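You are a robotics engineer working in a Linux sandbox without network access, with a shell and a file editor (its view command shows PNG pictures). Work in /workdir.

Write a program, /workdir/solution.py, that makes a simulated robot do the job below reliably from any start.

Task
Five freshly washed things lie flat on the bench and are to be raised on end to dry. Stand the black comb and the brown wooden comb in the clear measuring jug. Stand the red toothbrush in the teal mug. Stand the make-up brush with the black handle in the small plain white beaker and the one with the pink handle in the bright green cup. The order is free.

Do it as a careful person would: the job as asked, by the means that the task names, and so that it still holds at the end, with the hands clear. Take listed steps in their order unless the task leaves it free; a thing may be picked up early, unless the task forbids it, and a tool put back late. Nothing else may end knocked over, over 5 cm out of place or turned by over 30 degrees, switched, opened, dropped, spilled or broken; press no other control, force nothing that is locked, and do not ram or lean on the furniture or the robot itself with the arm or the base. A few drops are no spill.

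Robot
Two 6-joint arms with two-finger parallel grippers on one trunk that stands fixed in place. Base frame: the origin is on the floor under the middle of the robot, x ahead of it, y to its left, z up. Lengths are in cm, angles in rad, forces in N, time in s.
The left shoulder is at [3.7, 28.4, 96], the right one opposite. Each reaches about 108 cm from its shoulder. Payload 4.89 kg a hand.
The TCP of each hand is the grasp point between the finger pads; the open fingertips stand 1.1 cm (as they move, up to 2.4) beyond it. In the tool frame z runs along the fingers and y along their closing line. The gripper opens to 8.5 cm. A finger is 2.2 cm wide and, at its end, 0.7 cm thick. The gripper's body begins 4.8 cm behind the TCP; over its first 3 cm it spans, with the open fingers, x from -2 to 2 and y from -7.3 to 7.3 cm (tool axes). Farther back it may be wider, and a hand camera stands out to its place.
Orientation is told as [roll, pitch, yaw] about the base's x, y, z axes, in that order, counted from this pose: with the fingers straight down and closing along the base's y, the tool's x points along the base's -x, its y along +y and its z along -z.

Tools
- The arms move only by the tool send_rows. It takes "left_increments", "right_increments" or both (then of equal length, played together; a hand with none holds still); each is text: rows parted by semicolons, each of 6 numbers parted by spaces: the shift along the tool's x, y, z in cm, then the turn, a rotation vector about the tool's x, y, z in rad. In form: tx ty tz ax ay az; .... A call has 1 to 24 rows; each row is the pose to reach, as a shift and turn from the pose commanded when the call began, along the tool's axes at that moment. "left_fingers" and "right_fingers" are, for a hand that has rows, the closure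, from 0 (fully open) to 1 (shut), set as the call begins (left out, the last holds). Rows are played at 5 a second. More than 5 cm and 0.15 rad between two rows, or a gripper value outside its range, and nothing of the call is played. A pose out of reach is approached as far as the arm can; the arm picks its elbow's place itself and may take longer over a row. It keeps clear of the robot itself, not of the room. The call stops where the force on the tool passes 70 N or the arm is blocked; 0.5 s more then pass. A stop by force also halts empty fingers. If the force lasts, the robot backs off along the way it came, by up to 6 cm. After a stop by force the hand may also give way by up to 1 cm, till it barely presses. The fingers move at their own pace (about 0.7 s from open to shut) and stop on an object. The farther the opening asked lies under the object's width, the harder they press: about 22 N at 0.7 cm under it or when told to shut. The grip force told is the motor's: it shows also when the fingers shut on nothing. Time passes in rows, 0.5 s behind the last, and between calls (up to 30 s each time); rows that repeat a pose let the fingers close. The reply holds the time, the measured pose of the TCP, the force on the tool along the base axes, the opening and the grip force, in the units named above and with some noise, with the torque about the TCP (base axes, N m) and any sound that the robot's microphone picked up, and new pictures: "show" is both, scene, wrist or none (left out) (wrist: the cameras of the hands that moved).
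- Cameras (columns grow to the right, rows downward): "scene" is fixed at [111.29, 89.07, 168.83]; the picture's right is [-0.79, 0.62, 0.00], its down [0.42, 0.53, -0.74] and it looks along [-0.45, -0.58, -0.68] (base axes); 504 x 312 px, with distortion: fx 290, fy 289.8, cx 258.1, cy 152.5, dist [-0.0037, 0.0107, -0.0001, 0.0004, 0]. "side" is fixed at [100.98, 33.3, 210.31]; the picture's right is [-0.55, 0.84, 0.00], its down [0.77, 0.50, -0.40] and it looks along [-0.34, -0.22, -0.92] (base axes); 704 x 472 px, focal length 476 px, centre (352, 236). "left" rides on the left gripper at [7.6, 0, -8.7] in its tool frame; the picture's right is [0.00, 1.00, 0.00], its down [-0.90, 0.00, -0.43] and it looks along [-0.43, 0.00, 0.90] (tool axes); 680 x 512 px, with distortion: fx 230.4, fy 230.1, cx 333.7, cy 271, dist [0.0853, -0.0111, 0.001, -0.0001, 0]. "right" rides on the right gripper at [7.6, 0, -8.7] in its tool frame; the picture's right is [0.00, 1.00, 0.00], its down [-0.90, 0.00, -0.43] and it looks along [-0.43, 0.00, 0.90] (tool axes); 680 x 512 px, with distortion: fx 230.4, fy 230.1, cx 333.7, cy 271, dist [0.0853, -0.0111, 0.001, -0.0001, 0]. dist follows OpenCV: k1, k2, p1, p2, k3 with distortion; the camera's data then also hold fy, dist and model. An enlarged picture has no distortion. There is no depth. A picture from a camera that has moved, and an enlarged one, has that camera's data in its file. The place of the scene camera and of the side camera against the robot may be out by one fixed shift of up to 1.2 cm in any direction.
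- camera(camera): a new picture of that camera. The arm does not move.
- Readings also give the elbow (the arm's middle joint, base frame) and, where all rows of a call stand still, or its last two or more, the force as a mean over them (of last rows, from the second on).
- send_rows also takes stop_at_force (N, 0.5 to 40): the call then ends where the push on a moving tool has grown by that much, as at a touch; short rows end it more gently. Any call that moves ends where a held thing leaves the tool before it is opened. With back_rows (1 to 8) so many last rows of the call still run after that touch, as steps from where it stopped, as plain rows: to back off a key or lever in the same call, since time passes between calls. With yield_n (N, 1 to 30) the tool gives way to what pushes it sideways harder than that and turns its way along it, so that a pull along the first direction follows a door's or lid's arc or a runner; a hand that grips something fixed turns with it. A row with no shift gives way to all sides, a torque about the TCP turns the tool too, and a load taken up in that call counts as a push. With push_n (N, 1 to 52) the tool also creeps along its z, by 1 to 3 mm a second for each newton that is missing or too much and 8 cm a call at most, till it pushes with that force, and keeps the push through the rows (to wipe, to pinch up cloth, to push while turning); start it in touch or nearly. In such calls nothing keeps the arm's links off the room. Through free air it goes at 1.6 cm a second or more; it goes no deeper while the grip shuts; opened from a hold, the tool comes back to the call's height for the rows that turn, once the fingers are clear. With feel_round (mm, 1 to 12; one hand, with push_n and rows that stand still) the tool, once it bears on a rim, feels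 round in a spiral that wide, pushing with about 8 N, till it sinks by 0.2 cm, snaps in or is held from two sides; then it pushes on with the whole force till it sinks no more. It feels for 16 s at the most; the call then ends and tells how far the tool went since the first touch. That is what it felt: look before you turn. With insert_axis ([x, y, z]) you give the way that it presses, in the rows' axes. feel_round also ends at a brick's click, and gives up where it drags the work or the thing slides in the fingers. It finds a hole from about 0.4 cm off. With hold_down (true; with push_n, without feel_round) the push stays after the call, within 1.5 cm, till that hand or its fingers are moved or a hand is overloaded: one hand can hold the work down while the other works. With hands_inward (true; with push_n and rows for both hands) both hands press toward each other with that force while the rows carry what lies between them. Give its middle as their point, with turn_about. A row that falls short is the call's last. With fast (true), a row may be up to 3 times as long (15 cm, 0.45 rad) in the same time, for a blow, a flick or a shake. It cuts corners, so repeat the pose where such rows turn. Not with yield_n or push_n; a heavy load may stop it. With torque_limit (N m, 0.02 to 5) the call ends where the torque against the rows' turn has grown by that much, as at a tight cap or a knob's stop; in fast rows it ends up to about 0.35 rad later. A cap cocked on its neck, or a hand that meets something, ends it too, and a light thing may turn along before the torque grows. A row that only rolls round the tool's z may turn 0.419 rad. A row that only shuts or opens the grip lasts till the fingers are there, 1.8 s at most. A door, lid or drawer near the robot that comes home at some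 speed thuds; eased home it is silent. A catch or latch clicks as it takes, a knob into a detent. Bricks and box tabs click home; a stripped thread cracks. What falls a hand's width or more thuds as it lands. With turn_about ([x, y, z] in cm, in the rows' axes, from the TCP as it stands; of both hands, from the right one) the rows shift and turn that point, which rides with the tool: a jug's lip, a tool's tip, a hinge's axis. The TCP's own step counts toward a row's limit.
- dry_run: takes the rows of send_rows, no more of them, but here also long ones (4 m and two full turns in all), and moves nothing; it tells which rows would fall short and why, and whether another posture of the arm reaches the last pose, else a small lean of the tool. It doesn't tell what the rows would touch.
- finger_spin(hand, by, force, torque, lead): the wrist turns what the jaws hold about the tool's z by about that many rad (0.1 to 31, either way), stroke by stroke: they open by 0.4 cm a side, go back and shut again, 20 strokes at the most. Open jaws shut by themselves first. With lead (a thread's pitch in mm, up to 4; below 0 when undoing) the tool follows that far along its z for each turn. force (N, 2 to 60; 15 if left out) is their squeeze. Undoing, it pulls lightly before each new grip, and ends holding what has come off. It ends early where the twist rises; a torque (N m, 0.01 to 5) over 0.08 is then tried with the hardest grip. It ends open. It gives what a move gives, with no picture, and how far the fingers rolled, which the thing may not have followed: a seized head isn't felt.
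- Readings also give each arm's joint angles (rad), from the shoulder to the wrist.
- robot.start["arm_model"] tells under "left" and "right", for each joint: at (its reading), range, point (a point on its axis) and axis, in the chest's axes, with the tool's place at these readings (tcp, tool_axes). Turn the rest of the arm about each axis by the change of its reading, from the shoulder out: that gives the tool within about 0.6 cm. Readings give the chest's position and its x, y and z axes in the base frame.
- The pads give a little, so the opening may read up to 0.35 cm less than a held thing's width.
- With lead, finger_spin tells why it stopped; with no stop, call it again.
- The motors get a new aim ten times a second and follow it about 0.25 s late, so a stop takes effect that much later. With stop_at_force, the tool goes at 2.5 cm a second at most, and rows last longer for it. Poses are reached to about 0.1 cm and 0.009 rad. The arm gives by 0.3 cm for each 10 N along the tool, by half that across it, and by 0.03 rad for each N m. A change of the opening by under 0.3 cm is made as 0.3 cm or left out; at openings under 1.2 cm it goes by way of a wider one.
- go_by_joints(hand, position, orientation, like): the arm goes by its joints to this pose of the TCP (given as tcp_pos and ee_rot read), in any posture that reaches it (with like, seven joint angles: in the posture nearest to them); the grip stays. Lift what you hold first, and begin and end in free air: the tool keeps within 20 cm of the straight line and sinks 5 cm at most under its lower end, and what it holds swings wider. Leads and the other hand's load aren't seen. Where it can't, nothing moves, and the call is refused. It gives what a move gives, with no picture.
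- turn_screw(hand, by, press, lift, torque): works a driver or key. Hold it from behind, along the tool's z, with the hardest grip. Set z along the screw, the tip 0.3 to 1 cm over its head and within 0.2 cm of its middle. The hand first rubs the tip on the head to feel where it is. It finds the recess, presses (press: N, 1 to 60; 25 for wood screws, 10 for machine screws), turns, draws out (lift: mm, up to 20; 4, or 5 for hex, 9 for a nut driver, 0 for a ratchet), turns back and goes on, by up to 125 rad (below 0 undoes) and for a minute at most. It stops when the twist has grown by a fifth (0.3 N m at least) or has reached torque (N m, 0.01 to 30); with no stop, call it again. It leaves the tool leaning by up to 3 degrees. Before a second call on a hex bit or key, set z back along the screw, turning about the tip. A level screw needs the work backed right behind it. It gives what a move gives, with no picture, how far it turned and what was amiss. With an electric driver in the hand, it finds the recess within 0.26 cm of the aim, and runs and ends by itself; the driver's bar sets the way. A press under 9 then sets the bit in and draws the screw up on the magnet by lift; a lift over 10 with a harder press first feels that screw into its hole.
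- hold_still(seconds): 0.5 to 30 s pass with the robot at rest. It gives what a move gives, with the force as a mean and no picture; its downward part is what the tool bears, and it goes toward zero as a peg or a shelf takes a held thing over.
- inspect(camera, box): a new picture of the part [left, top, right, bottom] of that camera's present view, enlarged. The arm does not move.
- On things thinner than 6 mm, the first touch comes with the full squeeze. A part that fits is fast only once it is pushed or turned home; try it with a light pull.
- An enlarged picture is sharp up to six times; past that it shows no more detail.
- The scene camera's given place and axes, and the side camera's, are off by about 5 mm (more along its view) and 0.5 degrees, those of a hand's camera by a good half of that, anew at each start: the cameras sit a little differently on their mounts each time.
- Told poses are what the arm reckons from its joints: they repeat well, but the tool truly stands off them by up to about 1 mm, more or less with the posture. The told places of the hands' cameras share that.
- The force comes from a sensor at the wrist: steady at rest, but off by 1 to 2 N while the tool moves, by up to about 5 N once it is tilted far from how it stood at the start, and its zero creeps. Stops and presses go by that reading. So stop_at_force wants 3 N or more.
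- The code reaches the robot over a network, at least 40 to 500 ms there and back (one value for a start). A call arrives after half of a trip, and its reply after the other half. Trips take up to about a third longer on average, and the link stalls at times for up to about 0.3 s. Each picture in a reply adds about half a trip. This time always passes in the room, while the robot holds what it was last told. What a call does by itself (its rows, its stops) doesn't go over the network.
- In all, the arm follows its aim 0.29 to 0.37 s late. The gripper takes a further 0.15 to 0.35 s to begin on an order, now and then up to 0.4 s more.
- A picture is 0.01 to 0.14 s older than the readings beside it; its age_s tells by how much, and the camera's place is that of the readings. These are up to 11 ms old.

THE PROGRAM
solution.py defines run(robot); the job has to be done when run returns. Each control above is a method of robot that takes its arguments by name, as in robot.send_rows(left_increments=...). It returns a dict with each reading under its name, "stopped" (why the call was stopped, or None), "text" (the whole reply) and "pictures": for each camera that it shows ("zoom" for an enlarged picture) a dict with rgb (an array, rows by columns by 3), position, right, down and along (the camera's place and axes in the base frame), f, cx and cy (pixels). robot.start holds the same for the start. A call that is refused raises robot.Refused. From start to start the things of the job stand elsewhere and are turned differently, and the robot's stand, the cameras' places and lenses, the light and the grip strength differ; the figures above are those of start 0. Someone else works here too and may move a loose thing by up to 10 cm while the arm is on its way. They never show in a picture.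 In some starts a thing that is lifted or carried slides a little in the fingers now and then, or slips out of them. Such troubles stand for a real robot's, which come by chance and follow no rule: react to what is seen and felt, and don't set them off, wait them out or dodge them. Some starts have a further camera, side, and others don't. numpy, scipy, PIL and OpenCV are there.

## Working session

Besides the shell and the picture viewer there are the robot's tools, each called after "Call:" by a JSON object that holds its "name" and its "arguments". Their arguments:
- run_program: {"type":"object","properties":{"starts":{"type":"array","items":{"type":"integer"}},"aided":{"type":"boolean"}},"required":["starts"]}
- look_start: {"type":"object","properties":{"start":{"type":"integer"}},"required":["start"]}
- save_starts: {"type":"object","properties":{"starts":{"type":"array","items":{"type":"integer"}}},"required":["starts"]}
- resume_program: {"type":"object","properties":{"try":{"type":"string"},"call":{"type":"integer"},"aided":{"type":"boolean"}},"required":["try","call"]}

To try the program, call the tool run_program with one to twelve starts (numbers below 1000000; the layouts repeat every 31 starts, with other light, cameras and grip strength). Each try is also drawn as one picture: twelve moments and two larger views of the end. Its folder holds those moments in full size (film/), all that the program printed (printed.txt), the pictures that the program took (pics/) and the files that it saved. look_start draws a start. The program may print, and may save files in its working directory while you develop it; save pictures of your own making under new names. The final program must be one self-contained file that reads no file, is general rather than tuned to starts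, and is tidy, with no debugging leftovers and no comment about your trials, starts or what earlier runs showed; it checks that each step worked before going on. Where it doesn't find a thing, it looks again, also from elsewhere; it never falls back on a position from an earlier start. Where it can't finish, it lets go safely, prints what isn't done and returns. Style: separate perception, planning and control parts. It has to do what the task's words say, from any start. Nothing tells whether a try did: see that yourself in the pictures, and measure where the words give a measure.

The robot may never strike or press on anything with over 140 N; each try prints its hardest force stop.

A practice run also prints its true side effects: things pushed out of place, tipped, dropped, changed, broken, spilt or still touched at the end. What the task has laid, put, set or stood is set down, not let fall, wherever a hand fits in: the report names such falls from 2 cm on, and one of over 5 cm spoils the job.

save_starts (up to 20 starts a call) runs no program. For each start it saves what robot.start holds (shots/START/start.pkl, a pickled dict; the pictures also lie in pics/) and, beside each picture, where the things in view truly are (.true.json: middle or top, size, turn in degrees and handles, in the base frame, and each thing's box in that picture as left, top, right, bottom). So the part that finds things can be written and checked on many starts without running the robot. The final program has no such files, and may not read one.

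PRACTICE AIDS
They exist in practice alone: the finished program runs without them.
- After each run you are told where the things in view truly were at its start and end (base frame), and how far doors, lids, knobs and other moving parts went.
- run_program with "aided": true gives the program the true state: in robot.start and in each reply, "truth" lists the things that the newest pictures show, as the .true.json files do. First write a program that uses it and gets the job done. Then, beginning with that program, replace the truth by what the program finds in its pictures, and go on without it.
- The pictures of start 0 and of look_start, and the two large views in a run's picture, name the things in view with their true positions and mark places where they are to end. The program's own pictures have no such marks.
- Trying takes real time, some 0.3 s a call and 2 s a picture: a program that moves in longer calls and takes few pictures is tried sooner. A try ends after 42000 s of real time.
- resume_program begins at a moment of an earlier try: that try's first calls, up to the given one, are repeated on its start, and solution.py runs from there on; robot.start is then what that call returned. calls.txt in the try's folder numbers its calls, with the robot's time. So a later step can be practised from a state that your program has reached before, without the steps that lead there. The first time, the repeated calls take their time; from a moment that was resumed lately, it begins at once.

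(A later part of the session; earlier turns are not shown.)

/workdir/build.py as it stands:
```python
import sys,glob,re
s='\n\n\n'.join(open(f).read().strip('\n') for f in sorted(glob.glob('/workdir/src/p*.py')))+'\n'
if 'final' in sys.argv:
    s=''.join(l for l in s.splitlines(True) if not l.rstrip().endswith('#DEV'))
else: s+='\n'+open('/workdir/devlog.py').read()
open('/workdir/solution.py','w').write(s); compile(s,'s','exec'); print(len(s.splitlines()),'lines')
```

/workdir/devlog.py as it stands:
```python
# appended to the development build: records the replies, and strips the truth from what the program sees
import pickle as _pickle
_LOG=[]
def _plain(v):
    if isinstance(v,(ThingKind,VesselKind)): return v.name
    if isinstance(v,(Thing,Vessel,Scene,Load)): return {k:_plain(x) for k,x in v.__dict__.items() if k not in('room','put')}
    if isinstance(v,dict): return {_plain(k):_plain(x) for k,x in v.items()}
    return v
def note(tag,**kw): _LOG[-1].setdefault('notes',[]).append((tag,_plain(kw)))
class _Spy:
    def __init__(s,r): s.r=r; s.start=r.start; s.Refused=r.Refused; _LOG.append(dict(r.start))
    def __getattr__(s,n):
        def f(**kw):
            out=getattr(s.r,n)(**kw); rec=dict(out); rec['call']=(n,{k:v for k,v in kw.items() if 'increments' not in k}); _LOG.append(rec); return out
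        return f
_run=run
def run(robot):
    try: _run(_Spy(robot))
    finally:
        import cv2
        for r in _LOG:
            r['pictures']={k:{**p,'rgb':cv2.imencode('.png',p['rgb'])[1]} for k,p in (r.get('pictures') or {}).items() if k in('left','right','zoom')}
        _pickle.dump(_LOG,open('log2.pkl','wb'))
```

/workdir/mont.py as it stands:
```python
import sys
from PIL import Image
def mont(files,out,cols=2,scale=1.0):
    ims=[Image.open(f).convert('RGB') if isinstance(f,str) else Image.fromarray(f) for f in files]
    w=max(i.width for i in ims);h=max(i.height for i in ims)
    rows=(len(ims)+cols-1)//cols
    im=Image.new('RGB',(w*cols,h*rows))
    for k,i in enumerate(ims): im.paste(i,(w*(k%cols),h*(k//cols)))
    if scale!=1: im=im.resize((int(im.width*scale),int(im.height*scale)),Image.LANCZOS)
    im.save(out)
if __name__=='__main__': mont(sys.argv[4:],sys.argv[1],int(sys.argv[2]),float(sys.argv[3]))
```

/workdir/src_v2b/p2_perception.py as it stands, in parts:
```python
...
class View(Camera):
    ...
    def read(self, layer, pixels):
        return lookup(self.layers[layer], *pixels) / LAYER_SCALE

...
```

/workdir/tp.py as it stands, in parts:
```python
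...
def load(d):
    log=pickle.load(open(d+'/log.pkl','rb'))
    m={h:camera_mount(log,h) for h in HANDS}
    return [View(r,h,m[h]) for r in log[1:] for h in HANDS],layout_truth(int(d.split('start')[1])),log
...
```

```bash
cd /workdir && cat > t57.py <<'EOF'
exec(open('/workdir/lg.py').read())
log=pickle.load(open('runs/024_start182/log2.pkl','rb'))
for i,r in enumerate(log):
    if i and r['call'][1].get('right_fingers')==1.0:
        print('---')
        for q in log[i-1:i+4]:
            print(round(q['time'],1),np.round(q['right_tcp_pos'],2),np.round(q['right_ee_rot'],2),q['right_grip_width'],q['right_grasp_force'],np.round(q['right_ft_force'],1),q['stopped'],[l for l in q['text'].split('\n') if 'sound' in l or 'heard' in l])
EOF
python3 t57.py
```

```text
---
77.0 [ 86.1  -14.44  89.03] [ 0.26  0.6  -1.35] 3.32 0.1 [-0.9 -1.3  1.1] None []
79.3 [ 86.1  -14.44  89.03] [ 0.26  0.6  -1.35] 1.55 34.2 [-1.  -1.1  1. ] None []
81.4 [ 86.11 -14.44  90.57] [ 0.26  0.6  -1.35] 1.55 33.9 [-0.8 -1.3  0.4] None []
83.1 [ 86.15 -14.46  93.53] [ 0.26  0.6  -1.35] 1.55 33.7 [-0.9 -1.   0.7] None []
87.8 [ 86.15 -14.48  93.53] [ 0.26  0.6  -1.35] 1.55 33.9 [-1.  -1.4  0.7] None []
---
146.7 [ 90.59 -14.44  88.85] [ 0.11  0.46 -1.59] 3.32 0.2 [-1.  -1.1  0.9] None []
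149.0 [ 90.59 -14.44  88.84] [ 0.11  0.46 -1.59] 1.55 33.7 [-0.9 -1.   0.9] None []
151.1 [ 90.62 -14.45  90.36] [ 0.11  0.46 -1.59] 1.55 34.0 [-0.9 -1.   0. ] None []
152.9 [ 90.61 -14.42  93.37] [ 0.11  0.46 -1.59] 1.55 34.1 [-0.8 -1.1  0.1] None []
157.8 [ 90.61 -14.45  93.36] [ 0.11  0.46 -1.59] 1.55 34.0 [-1.1 -1.   0.4] None []
---
218.5 [ 63.83 -54.55  88.69] [-0.    0.63  1.67] 2.31 0.1 [-0.3  1.1 -0.3] None []
220.8 [ 63.83 -54.55  88.69] [-0.    0.63  1.67] 0.61 32.0 [-0.3  1.1 -0.3] None []
222.9 [ 63.88 -54.56  90.18] [-0.    0.63  1.67] 0.61 32.4 [-0.6  1.5 -0.9] None []
224.7 [ 63.86 -54.52  93.22] [-0.    0.63  1.67] 0.61 32.5 [-0.5  1.3 -1.1] None []
228.4 [ 63.87 -54.51  93.2 ] [-0.    0.63  1.67] 0.61 32.3 [-0.3  1.2 -0.7] None []
---
331.4 [ 77.65 -37.11  88.69] [0.   0.63 0.63] 2.29 0.1 [ 0.9 -0.3 -0.8] None []
333.5 [ 77.65 -37.11  88.68] [0.   0.63 0.63] 0.48 32.1 [ 1.  -0.5 -0.4] None []
335.5 [ 77.66 -37.13  90.16] [0.   0.63 0.63] 0.0 27.5 [ 1.1 -0.4 -1.2] stopped in row 7 (right hand): the held thing left the tool; the commanded pose is now the measured one []
338.2 [ 73.08 -37.09 112.04] [0.   0.63 0.63] 0.0 26.9 [ 1.4 -0.4 -1. ] None []
341.3 [ 55.01 -58.   121.98] [ 0. -0.  0.] 0.0 27.2 [ 0.2  0.2 -0.1] None []
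---
831.0 [ 77.66 -37.35  88.74] [0.   0.49 0.58] 2.29 0.0 [ 0.9 -0.3 -0.2] None []
833.4 [ 77.66 -37.35  88.74] [0.   0.49 0.58] 0.48 30.7 [ 0.7 -0.2 -0.2] None []
835.5 [ 77.62 -37.35  90.23] [0.   0.49 0.58] 0.48 31.0 [ 0.8 -0.1 -0.8] None []
837.2 [ 77.65 -37.34  93.21] [0.   0.49 0.58] 0.48 31.5 [ 0.6 -0.2 -0.9] None []
839.7 [ 77.65 -37.33  93.21] [0.   0.49 0.58] 0.48 31.3 [ 0.9 -0.3 -0.8] None []
```

```bash
cd /workdir && python3 build.py final && grep -n "DEV\|self\.log\|note(\|traceback\|open(" solution.py; awk 'length>120' solution.py; python3 -m pyflakes solution.py 2>&1 | head; grep -n "print(" solution.py; cp solution.py final_v3.py; cp -r src src_v3; md5sum solution.py
```

```text
1972 lines
python3.13: No module named pyflakes
1947:                print(f"Setback: {setback}. Looking at the bench again.")
1958:                print(f"The hands may not be clear: {setback}.")
1967:        print(f"The work was broken off: {error!r}.")
1970:        print(f"Not done: the {kind.name} is not seen standing in the {kind.vessel.name}.")
1972:        print("All five things are seen standing in their vessels.")
ed8a98558d82b9e082615643383f0dcb  solution.py
```

Call:
{"name": "run_program", "arguments": {"starts": [1008,1009,1010,1011,1012,1013,1014,1015]}}

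```text
start 1008: the program ran to its end; ended at 754 s after 234 calls; force stops 0; side effects: none; picture: runs/025_start1008/film.png
truly, at the start (base frame, cm): toothbrush middle [86.3, -55.6, 86.7], turned 177.0 degrees; tooth mug top [62.3, -52.0, 86.5], turned 38.0 degrees; comb middle [77.6, 36.3, 86.2], turned 103.0 degrees; bench jug top [70.0, 10.4, 86.4], turned 114.0 degrees; comb middle [60.2, 37.5, 86.2], turned -86.0 degrees; make-up brush middle [86.3, -16.0, 87.0], turned -86.0 degrees; rinse beaker top [74.2, -4.9, 86.5], turned 97.0 degrees; make-up brush middle [91.2, -16.0, 87.0], turned -95.0 degrees; soda cup top [71.0, -28.5, 86.5], turned 72.0 degrees; bench jug middle [69.4, 11.7, 93.2], turned 114.0 degrees; ultraviolet steriliser box start button middle [87.8, 15.9, 91.2], slid to -0.0 (shut 0.0, open 0.3); rinsing beaker middle [74.2, -4.9, 90.0], turned 97.0 degrees; ultraviolet steriliser box lid middle [89.9, 29.0, 91.7], turned to -0.0 degrees (shut 0.0, open 100.0); ultraviolet steriliser box middle [90.0, 26.6, 88.5], turned -90.0 degrees; tooth mug middle [62.3, -52.0, 91.0], turned 38.0 degrees; brush washer pad middle [92.0, 3.0, 89.3], turned to 0.0 degrees (shut 0.0, open 360.0)
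truly, at the end (base frame, cm): toothbrush middle [64.7, -52.3, 95.3], turned -15.0 degrees; tooth mug top [62.3, -52.0, 86.5], turned 38.0 degrees; comb middle [74.0, 12.6, 95.8], turned -150.0 degrees; bench jug top [70.1, 10.3, 86.4], turned 116.0 degrees; comb middle [68.9, 5.7, 98.2], turned 75.0 degrees; make-up brush middle [75.8, -4.1, 93.9], turned 30.0 degrees; rinse beaker top [74.2, -4.9, 86.5], turned 97.0 degrees; make-up brush middle [73.8, -28.7, 93.9], turned -10.0 degrees; soda cup top [71.0, -28.5, 86.5], turned 72.0 degrees; tooth mug middle [62.3, -52.0, 91.0], turned 38.0 degrees
truly, parts that move: ultraviolet steriliser box start button slides from 0 (shut) to 3 (open) mm: -0 at the start, -0 to -0 on the way, -0 at the end; ultraviolet steriliser box lid turns from 0 (shut) to 100 (open) degrees: -0 at the start, -0 to -0 on the way, -0 at the end; brush washer pad turns from 0 (shut) to 360 (open) degrees: 0 at the start, 0 to 0 on the way, 0 at the end; brush washer switch slides from 0 (shut) to 18 (open) mm: 0 at the start, 0 to 0 on the way, 0 at the end; nail lamp timer button slides from 0 (shut) to 3 (open) mm: -0 at the start, -0 to -0 on the way, -0 at the end; wax warmer dial turns from 0 (shut) to 180 (open) degrees: 0 at the start, 0 to 0 on the way, 0 at the end; straightener arm turns from 0 (shut) to 9 (open) degrees: 9 at the start, 9 to 9 on the way, 9 at the end; electric toothbrush power button slides from 0 (shut) to 3 (open) mm: -0 at the start, -0 to -0 on the way, -0 at the end
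Setback: it slipped out of the fingers. Looking at the bench again.
All five things are seen standing in their vessels.

start 1009: the program ran to its end; ended at 467 s after 171 calls; force stops 0; side effects: none; picture: runs/025_start1009/film.png
truly, at the start (base frame, cm): toothbrush middle [76.9, -62.9, 86.7], turned 87.0 degrees; tooth mug top [64.1, -30.7, 86.5], turned -45.0 degrees; comb middle [74.8, 54.0, 86.2], turned 177.0 degrees; bench jug top [72.5, 14.3, 86.4], turned -149.0 degrees; comb middle [70.4, 37.6, 86.2], turned -64.0 degrees; make-up brush middle [86.3, -11.0, 87.0], turned -86.0 degrees; rinse beaker top [72.6, -3.2, 86.5], turned 60.0 degrees; make-up brush middle [91.2, -11.0, 87.0], turned -95.0 degrees; soda cup top [75.6, -21.2, 86.5], turned -160.0 degrees; bench jug middle [71.3, 13.5, 93.2], turned -149.0 degrees; tooth mug middle [64.1, -30.7, 91.0], turned -45.0 degrees; weighing cup middle [75.6, -21.2, 89.8], turned -160.0 degrees; rinsing beaker middle [72.6, -3.2, 90.0], turned 60.0 degrees; ultraviolet steriliser box start button middle [87.8, 20.9, 91.2], slid to -0.0 (shut 0.0, open 0.3); ultraviolet steriliser box lid middle [89.9, 34.0, 91.7], turned to -0.0 degrees (shut 0.0, open 100.0); ultraviolet steriliser box middle [90.0, 31.6, 88.5], turned -90.0 degrees
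truly, at the end (base frame, cm): toothbrush middle [66.4, -30.7, 95.5], turned -3.0 degrees; tooth mug top [64.1, -30.7, 86.5], turned -45.0 degrees; comb middle [73.7, 10.4, 95.7], turned 107.0 degrees; bench jug top [72.5, 14.3, 86.4], turned -149.0 degrees; comb middle [75.1, 18.5, 98.2], turned -118.0 degrees; make-up brush middle [74.3, -2.3, 93.9], turned 32.0 degrees; rinse beaker top [72.7, -3.2, 86.5], turned 59.0 degrees; make-up brush middle [78.3, -21.8, 93.9], turned -21.0 degrees; soda cup top [75.6, -21.2, 86.5], turned -160.0 degrees; tooth mug middle [64.1, -30.7, 91.0], turned -45.0 degrees
truly, parts that move: ultraviolet steriliser box start button slides from 0 (shut) to 3 (open) mm: -0 at the start, -0 to -0 on the way, -0 at the end; ultraviolet steriliser box lid turns from 0 (shut) to 100 (open) degrees: -0 at the start, -0 to -0 on the way, -0 at the end; brush washer pad turns from 0 (shut) to 360 (open) degrees: 0 at the start, 0 to 0 on the way, 0 at the end; brush washer switch slides from 0 (shut) to 18 (open) mm: 0 at the start, 0 to 0 on the way, 0 at the end; electric toothbrush power button slides from 0 (shut) to 3 (open) mm: -0 at the start, -0 to -0 on the way, -0 at the end; wax warmer dial turns from 0 (shut) to 180 (open) degrees: 0 at the start, 0 to 0 on the way, 0 at the end; straightener arm turns from 0 (shut) to 9 (open) degrees: 9 at the start, 9 to 9 on the way, 9 at the end; hair straightener heat slider slides from 0 (shut) to 24 (open) mm: 0 at the start, 0 to 0 on the way, 0 at the end
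All five things are seen standing in their vessels.

start 1010: the program ran to its end; ended at 651 s after 207 calls; force stops 0; side effects: none; picture: runs/025_start1010/film.png
truly, at the start (base frame, cm): toothbrush middle [68.9, -28.9, 86.7], turned 136.0 degrees; tooth mug top [61.6, -42.1, 86.5], turned -117.0 degrees; comb middle [56.9, 30.2, 86.2], turned 104.0 degrees; bench jug top [69.0, 15.0, 86.4], turned 90.0 degrees; comb middle [58.6, 58.8, 86.2], turned 106.0 degrees; make-up brush middle [81.3, -11.0, 87.0], turned -86.0 degrees; rinse beaker top [56.1, 3.4, 86.5], turned -20.0 degrees; make-up brush middle [86.2, -11.0, 87.0], turned -95.0 degrees; soda cup top [59.3, -15.4, 86.5], turned 9.0 degrees; bench jug middle [69.0, 16.4, 93.2], turned 90.0 degrees; weighing cup middle [59.3, -15.4, 89.8], turned 9.0 degrees; rinsing beaker middle [56.1, 3.4, 90.0], turned -20.0 degrees; ultraviolet steriliser box start button middle [82.8, 20.9, 91.2], slid to -0.0 (shut 0.0, open 0.3); tooth mug middle [61.6, -42.1, 91.0], turned -117.0 degrees; ultraviolet steriliser box lid middle [84.9, 34.0, 91.7], turned to -0.0 degrees (shut 0.0, open 100.0); ultraviolet steriliser box middle [85.0, 31.6, 88.5], turned -90.0 degrees
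truly, at the end (base frame, cm): toothbrush middle [63.8, -42.4, 95.5], turned -17.0 degrees; tooth mug top [61.6, -42.1, 86.5], turned -117.0 degrees; comb middle [73.7, 15.1, 95.9], turned -179.0 degrees; bench jug top [69.1, 15.0, 86.4], turned 90.0 degrees; comb middle [69.8, 12.3, 96.3], turned 97.0 degrees; make-up brush middle [57.9, 4.2, 93.9], turned 27.0 degrees; rinse beaker top [56.2, 3.4, 86.5], turned -20.0 degrees; make-up brush middle [62.1, -14.3, 93.9], turned 14.0 degrees; soda cup top [59.5, -15.3, 86.5], turned 9.0 degrees; tooth mug middle [61.6, -42.1, 91.0], turned -117.0 degrees; toothbrush head middle [88.8, -78.0, 104.9], turned -90.0 degrees; gel nail swatch middle [82.0, 53.8, 86.5], turned -96.0 degrees
truly, parts that move: ultraviolet steriliser box start button slides from 0 (shut) to 3 (open) mm: -0 at the start, -0 to -0 on the way, -0 at the end; ultraviolet steriliser box lid turns from 0 (shut) to 100 (open) degrees: -0 at the start, -0 to -0 on the way, -0 at the end; electric toothbrush power button slides from 0 (shut) to 3 (open) mm: -0 at the start, -0 to -0 on the way, -0 at the end; brush washer pad turns from 0 (shut) to 360 (open) degrees: 0 at the start, 0 to 0 on the way, 0 at the end; brush washer switch slides from 0 (shut) to 18 (open) mm: 0 at the start, 0 to 0 on the way, 0 at the end; nail lamp timer button slides from 0 (shut) to 3 (open) mm: -0 at the start, -0 to -0 on the way, -0 at the end; wax warmer dial turns from 0 (shut) to 180 (open) degrees: 0 at the start, 0 to 0 on the way, 0 at the end; roller heater switch slides from 0 (shut) to 18 (open) mm: 0 at the start, 0 to 0 on the way, 0 at the end
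All five things are seen standing in their vessels.

start 1011: the program ran to its end; ended at 549 s after 198 calls; force stops 0; side effects: none; picture: runs/025_start1011/film.png
truly, at the start (base frame, cm): toothbrush middle [74.8, -70.0, 86.7], turned 111.0 degrees; tooth mug top [59.7, -44.4, 86.5], turned 6.0 degrees; comb middle [61.9, 31.1, 86.2], turned 167.0 degrees; bench jug top [65.7, 15.5, 86.4], turned 171.0 degrees; comb middle [61.5, 56.9, 86.2], turned -106.0 degrees; make-up brush middle [81.3, -11.0, 87.0], turned -86.0 degrees; rinse beaker top [59.8, 2.8, 86.5], turned -20.0 degrees; make-up brush middle [86.2, -11.0, 87.0], turned -95.0 degrees; soda cup top [68.7, -16.0, 86.5], turned 130.0 degrees; bench jug middle [64.3, 15.7, 93.2], turned 171.0 degrees; rinsing beaker middle [59.8, 2.8, 90.0], turned -20.0 degrees; tooth mug middle [59.7, -44.4, 91.0], turned 6.0 degrees; weighing cup middle [68.7, -16.0, 89.8], turned 130.0 degrees; ultraviolet steriliser box start button middle [82.8, 20.9, 91.2], slid to -0.0 (shut 0.0, open 0.3); brush washer pad middle [87.0, 8.0, 89.3], turned to 0.0 degrees (shut 0.0, open 360.0); brush washer middle [87.0, 6.4, 89.8], turned -90.0 degrees
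truly, at the end (base frame, cm): toothbrush middle [61.9, -45.1, 95.5], turned -14.0 degrees; tooth mug top [59.7, -44.4, 86.5], turned 6.0 degrees; comb middle [64.7, 11.3, 95.8], turned 75.0 degrees; bench jug top [65.7, 15.5, 86.4], turned 170.0 degrees; comb middle [69.2, 18.7, 98.2], turned -135.0 degrees; make-up brush middle [61.5, 3.6, 93.9], turned 29.0 degrees; rinse beaker top [59.8, 2.8, 86.5], turned -20.0 degrees; make-up brush middle [71.4, -15.3, 93.9], turned 11.0 degrees; soda cup top [68.8, -16.0, 86.5], turned 130.0 degrees; tooth mug middle [59.7, -44.4, 91.0], turned 6.0 degrees; toothbrush head middle [88.8, -78.0, 104.9], turned -90.0 degrees; gel nail swatch middle [82.0, 53.8, 86.5], turned -96.0 degrees
truly, parts that move: ultraviolet steriliser box start button slides from 0 (shut) to 3 (open) mm: -0 at the start, -0 to -0 on the way, -0 at the end; brush washer pad turns from 0 (shut) to 360 (open) degrees: 0 at the start, 0 to 0 on the way, 0 at the end; brush washer switch slides from 0 (shut) to 18 (open) mm: 0 at the start, 0 to 0 on the way, 0 at the end; ultraviolet steriliser box lid turns from 0 (shut) to 100 (open) degrees: -0 at the start, -0 to -0 on the way, -0 at the end; nail lamp timer button slides from 0 (shut) to 3 (open) mm: -0 at the start, -0 to -0 on the way, -0 at the end; wax warmer dial turns from 0 (shut) to 180 (open) degrees: 0 at the start, 0 to 0 on the way, 0 at the end; roller heater switch slides from 0 (shut) to 18 (open) mm: 0 at the start, 0 to 0 on the way, 0 at the end; straightener arm turns from 0 (shut) to 9 (open) degrees: 9 at the start, 9 to 9 on the way, 9 at the end
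Setback: it slipped out of the fingers. Looking at the bench again.
All five things are seen standing in their vessels.

start 1012: the program ran to its end; ended at 597 s after 203 calls; force stops 0; side effects: none; picture: runs/025_start1012/film.png
truly, at the start (base frame, cm): toothbrush middle [60.0, -37.6, 86.7], turned -35.0 degrees; tooth mug top [74.0, -18.0, 86.5], turned 96.0 degrees; comb middle [67.8, 35.6, 86.2], turned -2.0 degrees; bench jug top [65.5, 16.0, 86.4], turned 120.0 degrees; comb middle [62.3, 51.9, 86.2], turned 103.0 degrees; make-up brush middle [81.3, -11.0, 87.0], turned -86.0 degrees; rinse beaker top [64.8, -5.6, 86.5], turned -73.0 degrees; make-up brush middle [86.2, -11.0, 87.0], turned -95.0 degrees; soda cup top [62.0, -16.0, 86.5], turned -90.0 degrees; bench jug middle [64.8, 17.3, 93.2], turned 120.0 degrees; weighing cup middle [62.0, -16.0, 89.8], turned -90.0 degrees; ultraviolet steriliser box lid middle [84.9, 34.0, 91.7], turned to -0.0 degrees (shut 0.0, open 100.0); ultraviolet steriliser box start button middle [82.8, 20.9, 91.2], slid to -0.0 (shut 0.0, open 0.3); rinsing beaker middle [64.8, -5.6, 90.0], turned -73.0 degrees; ultraviolet steriliser box middle [85.0, 31.6, 88.5], turned -90.0 degrees; tooth mug middle [74.0, -18.0, 91.0], turned 96.0 degrees
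truly, at the end (base frame, cm): toothbrush middle [75.1, -16.0, 95.4], turned 58.0 degrees; tooth mug top [74.0, -18.0, 86.5], turned 96.0 degrees; comb middle [68.6, 19.1, 95.8], turned -142.0 degrees; bench jug top [65.5, 16.0, 86.4], turned 120.0 degrees; comb middle [66.0, 13.5, 96.3], turned 89.0 degrees; make-up brush middle [66.4, -6.7, 93.9], turned -32.0 degrees; rinse beaker top [64.9, -5.7, 86.5], turned -73.0 degrees; make-up brush middle [63.7, -15.6, 92.7], turned 15.0 degrees; soda cup top [62.0, -16.1, 86.5], turned -90.0 degrees; toothbrush head middle [88.8, -78.0, 104.9], turned -90.0 degrees; gel nail swatch middle [82.0, 53.8, 86.5], turned -96.0 degrees
truly, parts that move: ultraviolet steriliser box lid turns from 0 (shut) to 100 (open) degrees: -0 at the start, -0 to -0 on the way, -0 at the end; ultraviolet steriliser box start button slides from 0 (shut) to 3 (open) mm: -0 at the start, -0 to -0 on the way, -0 at the end; electric toothbrush power button slides from 0 (shut) to 3 (open) mm: -0 at the start, -0 to -0 on the way, -0 at the end; brush washer pad turns from 0 (shut) to 360 (open) degrees: 0 at the start, 0 to 1.1 on the way, 1.1 at the end; brush washer switch slides from 0 (shut) to 18 (open) mm: 0 at the start, 0 to 0 on the way, -0 at the end; wax warmer dial turns from 0 (shut) to 180 (open) degrees: 0 at the start, 0 to 0 on the way, 0 at the end; roller heater switch slides from 0 (shut) to 18 (open) mm: 0 at the start, 0 to 0 on the way, 0 at the end
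All five things are seen standing in their vessels.

start 1013: the program ran to its end; ended at 587 s after 192 calls; force stops 0; side effects: none; picture: runs/025_start1013/film.png
truly, at the start (base frame, cm): toothbrush middle [68.9, -70.7, 86.7], turned 120.0 degrees; tooth mug top [60.1, -37.0, 86.5], turned -94.0 degrees; comb middle [68.4, 37.5, 86.2], turned 64.0 degrees; bench jug top [69.0, 15.0, 86.4], turned 90.0 degrees; comb middle [57.0, 50.9, 86.2], turned -76.0 degrees; make-up brush middle [81.3, -11.0, 87.0], turned -86.0 degrees; rinse beaker top [73.2, -2.9, 86.5], turned -42.0 degrees; make-up brush middle [86.2, -11.0, 87.0], turned -95.0 degrees; soda cup top [69.6, -16.8, 86.5], turned 61.0 degrees; bench jug middle [69.0, 16.4, 93.2], turned 90.0 degrees; tooth mug middle [60.1, -37.0, 91.0], turned -94.0 degrees; rinsing beaker middle [73.2, -2.9, 90.0], turned -42.0 degrees
truly, at the end (base frame, cm): toothbrush middle [62.2, -37.8, 95.5], turned -14.0 degrees; tooth mug top [60.1, -37.0, 86.5], turned -94.0 degrees; comb middle [73.3, 15.0, 95.8], turned -179.0 degrees; bench jug top [69.0, 15.0, 86.4], turned 90.0 degrees; comb middle [68.9, 12.3, 96.2], turned 77.0 degrees; make-up brush middle [75.0, -2.5, 93.9], turned 13.0 degrees; rinse beaker top [73.2, -3.0, 86.5], turned -42.0 degrees; make-up brush middle [72.3, -16.4, 93.9], turned -4.0 degrees; soda cup top [69.6, -16.8, 86.5], turned 61.0 degrees; tooth mug middle [60.1, -37.0, 91.0], turned -94.0 degrees; toothbrush head middle [88.8, -78.0, 104.9], turned -90.0 degrees; gel nail swatch middle [82.0, 53.8, 86.5], turned -96.0 degrees
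truly, parts that move: ultraviolet steriliser box start button slides from 0 (shut) to 3 (open) mm: -0 at the start, -0 to -0 on the way, -0 at the end; brush washer pad turns from 0 (shut) to 360 (open) degrees: 0 at the start, 0 to 0 on the way, 0 at the end; brush washer switch slides from 0 (shut) to 18 (open) mm: 0 at the start, 0 to 0 on the way, 0 at the end; ultraviolet steriliser box lid turns from 0 (shut) to 100 (open) degrees: -0 at the start, -0 to -0 on the way, -0 at the end; nail lamp timer button slides from 0 (shut) to 3 (open) mm: -0 at the start, -0 to -0 on the way, -0 at the end; wax warmer dial turns from 0 (shut) to 180 (open) degrees: 0 at the start, 0 to 0 on the way, 0 at the end; roller heater switch slides from 0 (shut) to 18 (open) mm: 0 at the start, 0 to 0 on the way, 0 at the end; straightener arm turns from 0 (shut) to 9 (open) degrees: 9 at the start, 9 to 9 on the way, 9 at the end
All five things are seen standing in their vessels.

start 1014: the program ran to its end; ended at 597 s after 206 calls; force stops 0; side effects: none; picture: runs/025_start1014/film.png
truly, at the start (base frame, cm): toothbrush middle [81.6, -32.0, 86.7], turned 92.0 degrees; comb middle [82.1, 41.3, 86.2], turned 95.0 degrees; bench jug top [74.0, 22.5, 86.4], turned 1.0 degrees; comb middle [69.1, 55.3, 86.2], turned -75.0 degrees; make-up brush middle [91.3, -6.0, 87.0], turned -86.0 degrees; rinse beaker top [76.6, -0.1, 86.5], turned -27.0 degrees; make-up brush middle [96.2, -6.0, 87.0], turned -95.0 degrees; soda cup top [81.6, -14.5, 86.5], turned -125.0 degrees; bench jug middle [75.5, 22.5, 93.2], turned 1.0 degrees; tooth mug middle [67.2, -25.6, 91.0], turned 147.0 degrees; weighing cup middle [81.6, -14.5, 89.8], turned -125.0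 degrees; ultraviolet steriliser box start button middle [92.8, 25.9, 91.2], slid to -0.0 (shut 0.0, open 0.3); ultraviolet steriliser box lid middle [94.9, 39.0, 91.7], turned to -0.0 degrees (shut 0.0, open 100.0); rinsing beaker middle [76.6, -0.1, 90.0], turned -27.0 degrees; ultraviolet steriliser box middle [95.0, 36.6, 88.5], turned -90.0 degrees
truly, at the end (base frame, cm): toothbrush middle [69.4, -25.0, 95.4], turned 15.0 degrees; tooth mug top [67.2, -25.6, 86.5], turned 147.0 degrees; comb middle [76.0, 18.9, 95.7], turned 119.0 degrees; bench jug top [73.9, 22.4, 86.4], turned 2.0 degrees; comb middle [75.2, 27.0, 98.2], turned -104.0 degrees; make-up brush middle [78.3, 0.7, 93.9], turned 31.0 degrees; rinse beaker top [76.6, -0.1, 86.5], turned -27.0 degrees; make-up brush middle [84.0, -15.9, 93.9], turned -31.0 degrees; soda cup top [81.6, -14.5, 86.5], turned -125.0 degrees
truly, parts that move: ultraviolet steriliser box start button slides from 0 (shut) to 3 (open) mm: -0 at the start, -0 to -0 on the way, -0 at the end; ultraviolet steriliser box lid turns from 0 (shut) to 100 (open) degrees: -0 at the start, -0 to -0 on the way, -0 at the end; brush washer switch slides from 0 (shut) to 18 (open) mm: 0 at the start, 0 to 0 on the way, 0 at the end; brush washer pad turns from 0 (shut) to 360 (open) degrees: 0 at the start, 0 to 0 on the way, 0 at the end; electric toothbrush power button slides from 0 (shut) to 3 (open) mm: -0 at the start, -0 to -0 on the way, -0 at the end; roller heater switch slides from 0 (shut) to 18 (open) mm: 0 at the start, 0 to 0 on the way, 0 at the end; straightener arm turns from 0 (shut) to 9 (open) degrees: 9 at the start, 9 to 9 on the way, 9 at the end; wax warmer dial turns from 0 (shut) to 180 (open) degrees: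 0 at the start, 0 to 0 on the way, 0 at the end
All five things are seen standing in their vessels.

start 1015: the program ran to its end; ended at 547 s after 176 calls; force stops 0; side effects: none; picture: runs/025_start1015/film.png
truly, at the start (base frame, cm): toothbrush middle [71.5, -62.9, 86.7], turned 103.0 degrees; tooth mug top [63.6, -42.6, 86.5], turned 80.0 degrees; comb middle [74.4, 40.3, 86.2], turned 68.0 degrees; bench jug top [64.3, 9.6, 86.4], turned -51.0 degrees; comb middle [68.7, 25.5, 86.2], turned 13.0 degrees; make-up brush middle [86.3, -16.0, 87.0], turned -86.0 degrees; rinse beaker top [61.9, -8.2, 86.5], turned -108.0 degrees; make-up brush middle [91.2, -16.0, 87.0], turned -95.0 degrees; soda cup top [74.4, -17.4, 86.5], turned -141.0 degrees; tooth mug middle [63.6, -42.6, 91.0], turned 80.0 degrees; bench jug middle [65.2, 8.5, 93.2], turned -51.0 degrees; rinsing beaker middle [61.9, -8.2, 90.0], turned -108.0 degrees; weighing cup middle [74.4, -17.4, 89.8], turned -141.0 degrees
truly, at the end (base frame, cm): toothbrush middle [65.8, -43.3, 95.5], turned -14.0 degrees; tooth mug top [63.6, -42.6, 86.5], turned 80.0 degrees; comb middle [68.4, 10.8, 95.8], turned -165.0 degrees; bench jug top [64.3, 9.6, 86.4], turned -51.0 degrees; comb middle [62.8, 14.3, 98.2], turned -75.0 degrees; make-up brush middle [63.7, -7.6, 93.9], turned 12.0 degrees; rinse beaker top [61.9, -8.2, 86.5], turned -108.0 degrees; make-up brush middle [77.1, -16.7, 93.9], turned 14.0 degrees; soda cup top [74.4, -17.4, 86.5], turned -141.0 degrees; tooth mug middle [63.6, -42.6, 91.0], turned 80.0 degrees
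truly, parts that move: ultraviolet steriliser box start button slides from 0 (shut) to 3 (open) mm: -0 at the start, -0 to -0 on the way, -0 at the end; brush washer pad turns from 0 (shut) to 360 (open) degrees: 0 at the start, 0 to 0 on the way, 0 at the end; ultraviolet steriliser box lid turns from 0 (shut) to 100 (open) degrees: -0 at the start, -0 to -0 on the way, -0 at the end; brush washer switch slides from 0 (shut) to 18 (open) mm: 0 at the start, 0 to 0 on the way, 0 at the end; nail lamp timer button slides from 0 (shut) to 3 (open) mm: -0 at the start, -0 to -0 on the way, -0 at the end; wax warmer dial turns from 0 (shut) to 180 (open) degrees: 0 at the start, 0 to 0 on the way, 0 at the end; straightener arm turns from 0 (shut) to 9 (open) degrees: 9 at the start, 9 to 9 on the way, 9 at the end
All five things are seen standing in their vessels.
```

```bash
cd /workdir && md5sum solution.py final_v3.py && ls runs/025_start1012 runs/025_start1012/film && head -c 1500 runs/025_start1012/calls.txt && cat t22.py t10.py
```

```text
ed8a98558d82b9e082615643383f0dcb  solution.py
ed8a98558d82b9e082615643383f0dcb  final_v3.py
runs/025_start1012:
calls.txt
film
film.png
pics
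printed.txt
solution.py

runs/025_start1012/film:
00_0s.png
01_25s.png
02_64s.png
03_89s.png
04_113s.png
05_148s.png
06_201s.png
07_260s.png
08_323s.png
09_406s.png
10_503s.png
11_597s.png
1 4.2 s send_rows
2 5.3 s send_rows
3 8.6 s send_rows
4 9.7 s send_rows
5 13.0 s send_rows
6 14.1 s send_rows
7 19.0 s send_rows
8 20.0 s send_rows
9 24.0 s send_rows
10 25.1 s send_rows
11 30.0 s send_rows
12 42.9 s send_rows
13 46.8 s send_rows
14 49.1 s send_rows
15 53.4 s send_rows
16 55.1 s send_rows
17 57.8 s send_rows
18 59.9 s send_rows
19 64.1 s send_rows
20 67.6 s send_rows
21 68.7 s send_rows
22 71.2 s send_rows
23 74.1 s send_rows
24 75.2 s send_rows
25 77.4 s send_rows
26 80.5 s send_rows
27 82.4 s send_rows
28 84.8 s send_rows
29 87.1 s send_rows
30 89.0 s send_rows
31 94.2 s send_rows
32 99.2 s send_rows
33 104.1 s send_rows
34 106.5 s send_rows
35 110.6 s send_rows
36 112.8 s send_rows
37 115.5 s send_rows
38 117.6 s send_rows
39 123.4 s send_rows
40 125.9 s send_rows
41 130.2 s send_rows
42 134.4 s send_rows
43 135.5 s send_rows
44 138.2 s send_rows
45 141.1 s send_rows
46 142.2 s send_rows
47 144.6 s send_rows
48 148.2 s send_rows
49 150.1 s send_rows
50 152.7 s send_rows
51 155.0 s send_rows
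52 157.7 s send_rows
53 160.6 s send_rows
54 164.7 s send_rows
55 169.6 s send_rows
56 174.4 s send_rows
57 179.1 s send_rows
58 180.1 s send_rows
59 183.8 s send_rows
60 184.9 s send_rows
61 188.8 s send_rows
62 190.7 s send_rows
63 193.5 s send_rows
64 195.8 s send_rows
65 198.4 s send_rows
66 200.5 s send_rows
67 201.6 s send_rows
68 207.7 s send_rows
69 210.2 s send_rows
70 215.5 s send_rows
71 216.6 s send_rows
72 219.1 s send_rows
73 222.0 s send_rows
74 223.1 s sexec(open('/workdir/lg.py').read())
# calls of one hand in a range: pose, pad height, width, force, truth of a kind
log=pickle.load(open(sys.argv[1]+'/log2.pkl','rb')); h=sys.argv[2]; k=[k for k in THINGS if k.name.startswith(sys.argv[3])][0]
for i in range(int(sys.argv[4]),int(sys.argv[5])):
    r=log[i]; T=tool_pose(r,h); x=true_thing(r,k,T[:3,3]); w=r[h+'_grip_width']
    print(i,round(r['time']),np.round(T[:3,3],1),np.round(r[h+'_ee_rot'],2),'pad %.2f'%lowest_pad(T,min(w,8.5)),'w',w,'F',r[h+'_ft_force'],(r['stopped'] or '')[:30] or '',{a:b for a,b in r['call'][1].items() if a!='show'} or '',(x['centre'],x['yaw'],x['tilt']) if x and r['pictures'] else '',[t for t,n in r.get('notes',[])] or '')
exec(open('/workdir/lg.py').read())
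def trace(log,least=1.0):
    last={}
    for i,r in enumerate(log):
        for x in r.get('truth',[]):
            if 'top' in x: key=x['name'];p=np.array(x['top'])
            elif 'size' in x and x['name'] in('comb','toothbrush'): key=x['name']+str(round(x['size'][0]));p=np.array(x['centre'])
            else: continue
            if key in last and np.linalg.norm(p-last[key][1])>least and p[2]<87.5 and last[key][1][2]<87.5: print('  moved',key,last[key],'->',i,p,x['yaw'])
            last[key]=(i,p)
if __name__=='__main__':
  for d in sys.argv[1:]:
    log=pickle.load(open(d+'/log2.pkl','rb')); print(d); trace(log,0.45)
```

View /workdir/runs/025_start1012/film.png

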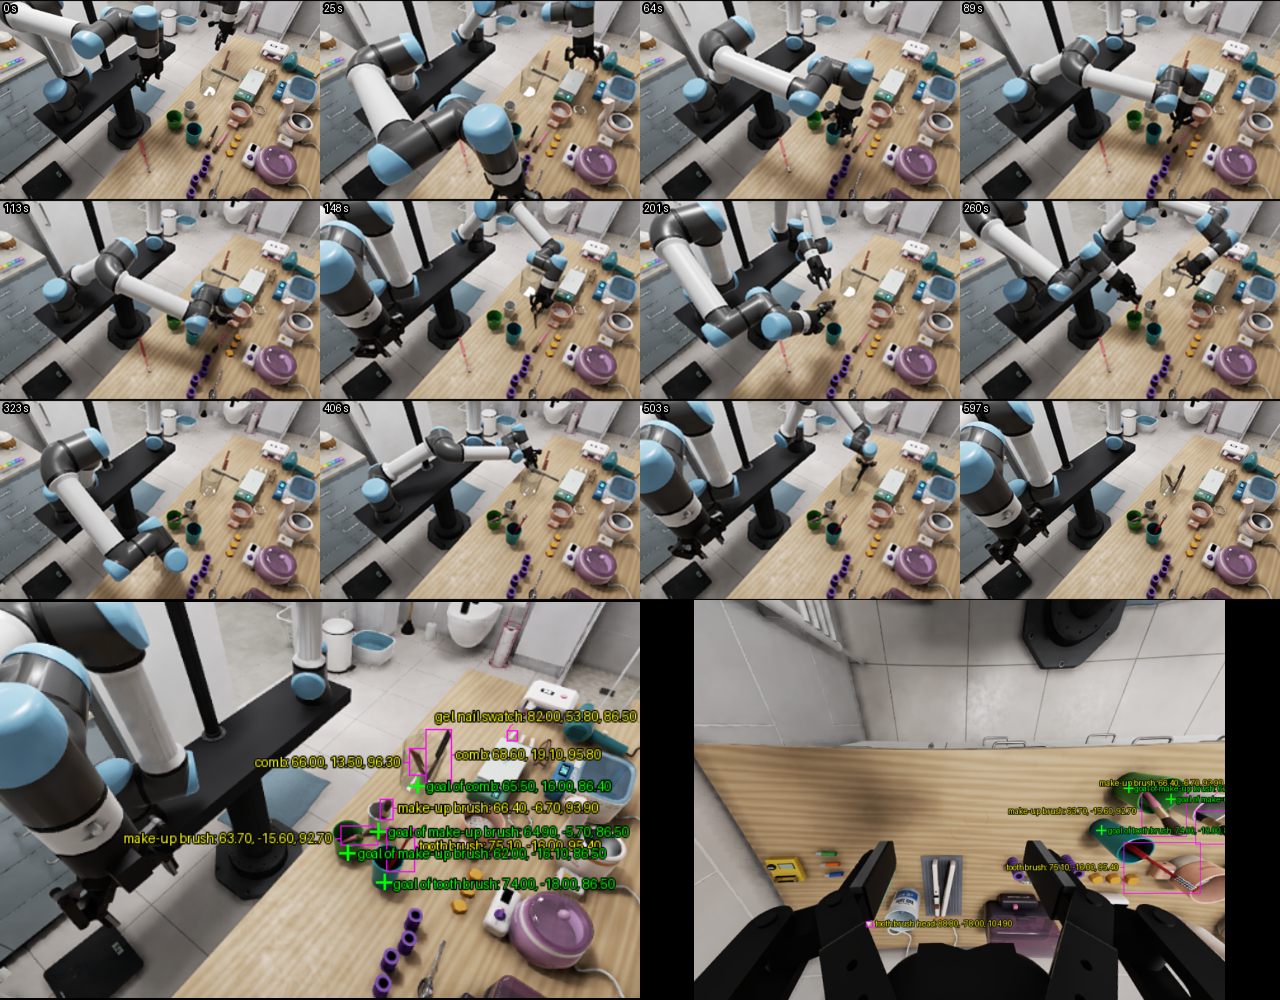

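```bash
cd /workdir && python3 build.py
```

```text
2018 lines
```

Call:
{"name": "run_program", "arguments": {"starts": [1012], "aided": true}}

```text
start 1012: the program ran to its end; ended at 589 s after 199 calls; force stops 0; side effects: none; picture: runs/026_start1012/film.png
truly, at the start (base frame, cm): toothbrush middle [60.0, -37.6, 86.7], turned -35.0 degrees; tooth mug top [74.0, -18.0, 86.5], turned 96.0 degrees; comb middle [67.8, 35.6, 86.2], turned -2.0 degrees; bench jug top [65.5, 16.0, 86.4], turned 120.0 degrees; comb middle [62.3, 51.9, 86.2], turned 103.0 degrees; make-up brush middle [81.3, -11.0, 87.0], turned -86.0 degrees; rinse beaker top [64.8, -5.6, 86.5], turned -73.0 degrees; make-up brush middle [86.2, -11.0, 87.0], turned -95.0 degrees; soda cup top [62.0, -16.0, 86.5], turned -90.0 degrees; bench jug middle [64.8, 17.3, 93.2], turned 120.0 degrees; weighing cup middle [62.0, -16.0, 89.8], turned -90.0 degrees; ultraviolet steriliser box lid middle [84.9, 34.0, 91.7], turned to -0.0 degrees (shut 0.0, open 100.0); ultraviolet steriliser box start button middle [82.8, 20.9, 91.2], slid to -0.0 (shut 0.0, open 0.3); rinsing beaker middle [64.8, -5.6, 90.0], turned -73.0 degrees; ultraviolet steriliser box middle [85.0, 31.6, 88.5], turned -90.0 degrees; tooth mug middle [74.0, -18.0, 91.0], turned 96.0 degrees
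truly, at the end (base frame, cm): toothbrush middle [74.5, -16.4, 94.8], turned 78.0 degrees; tooth mug top [74.0, -18.0, 86.5], turned 96.0 degrees; comb middle [68.6, 19.1, 95.8], turned -137.0 degrees; bench jug top [65.5, 16.0, 86.4], turned 120.0 degrees; comb middle [63.3, 11.8, 98.2], turned 59.0 degrees; make-up brush middle [66.4, -6.7, 93.9], turned -30.0 degrees; rinse beaker top [64.9, -5.7, 86.5], turned -73.0 degrees; make-up brush middle [64.7, -15.3, 93.9], turned 22.0 degrees; soda cup top [62.0, -16.0, 86.5], turned -90.0 degrees; toothbrush head middle [88.8, -78.0, 104.9], turned -90.0 degrees
truly, parts that move: ultraviolet steriliser box lid turns from 0 (shut) to 100 (open) degrees: -0 at the start, -0 to -0 on the way, -0 at the end; ultraviolet steriliser box start button slides from 0 (shut) to 3 (open) mm: -0 at the start, -0 to -0 on the way, -0 at the end; electric toothbrush power button slides from 0 (shut) to 3 (open) mm: -0 at the start, -0 to -0 on the way, -0 at the end; brush washer pad turns from 0 (shut) to 360 (open) degrees: 0 at the start, 0 to 0.7 on the way, 0.7 at the end; brush washer switch slides from 0 (shut) to 18 (open) mm: 0 at the start, 0 to 0 on the way, 0 at the end; wax warmer dial turns from 0 (shut) to 180 (open) degrees: 0 at the start, 0 to 0 on the way, 0 at the end; roller heater switch slides from 0 (shut) to 18 (open) mm: 0 at the start, 0 to 0 on the way, 0 at the end
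survey 86.0 [0.68, 0.66, 0.55, 0.44] [('black m', 0.66, 0), ('pink ma', 0.74, 0), ('red too', 0.72, 0), ('black c', 0.73, 0), ('brown c', 0.77, 0)]
  probe [ 75. -41.] 86.08
  plan black make-up brush right [ 4.5  -0.26  0.    3.14] False 4
black m t+0.01 t-0.14 h0.78 0.5 v0.67 0.1 v0.61 0.0 st 0.59
pink ma t-0.03 h0.87 0.4 v0.69 0.1 v0.72 0.1 st 0.63
red too t-0.02 h0.88 0.4 v0.80 0.2 v0.79 0.2 st 0.40
black c t+0.02 h0.00 0.0 v0.33 0.2 v0.36 0.3 st 0.45
brown c t-0.07 h0.68 0.2 v0.32 0.3 v0.32 0.3 st 0.53
survey 86.08 [0.64, 0.6, 0.44, 0.35] [('black m', 0.4, 1), ('pink ma', 0.36, 1), ('red too', 0.61, 1), ('black c', 0.57, 1), ('brown c', 0.59, 1)]
All five things are seen standing in their vessels.
```

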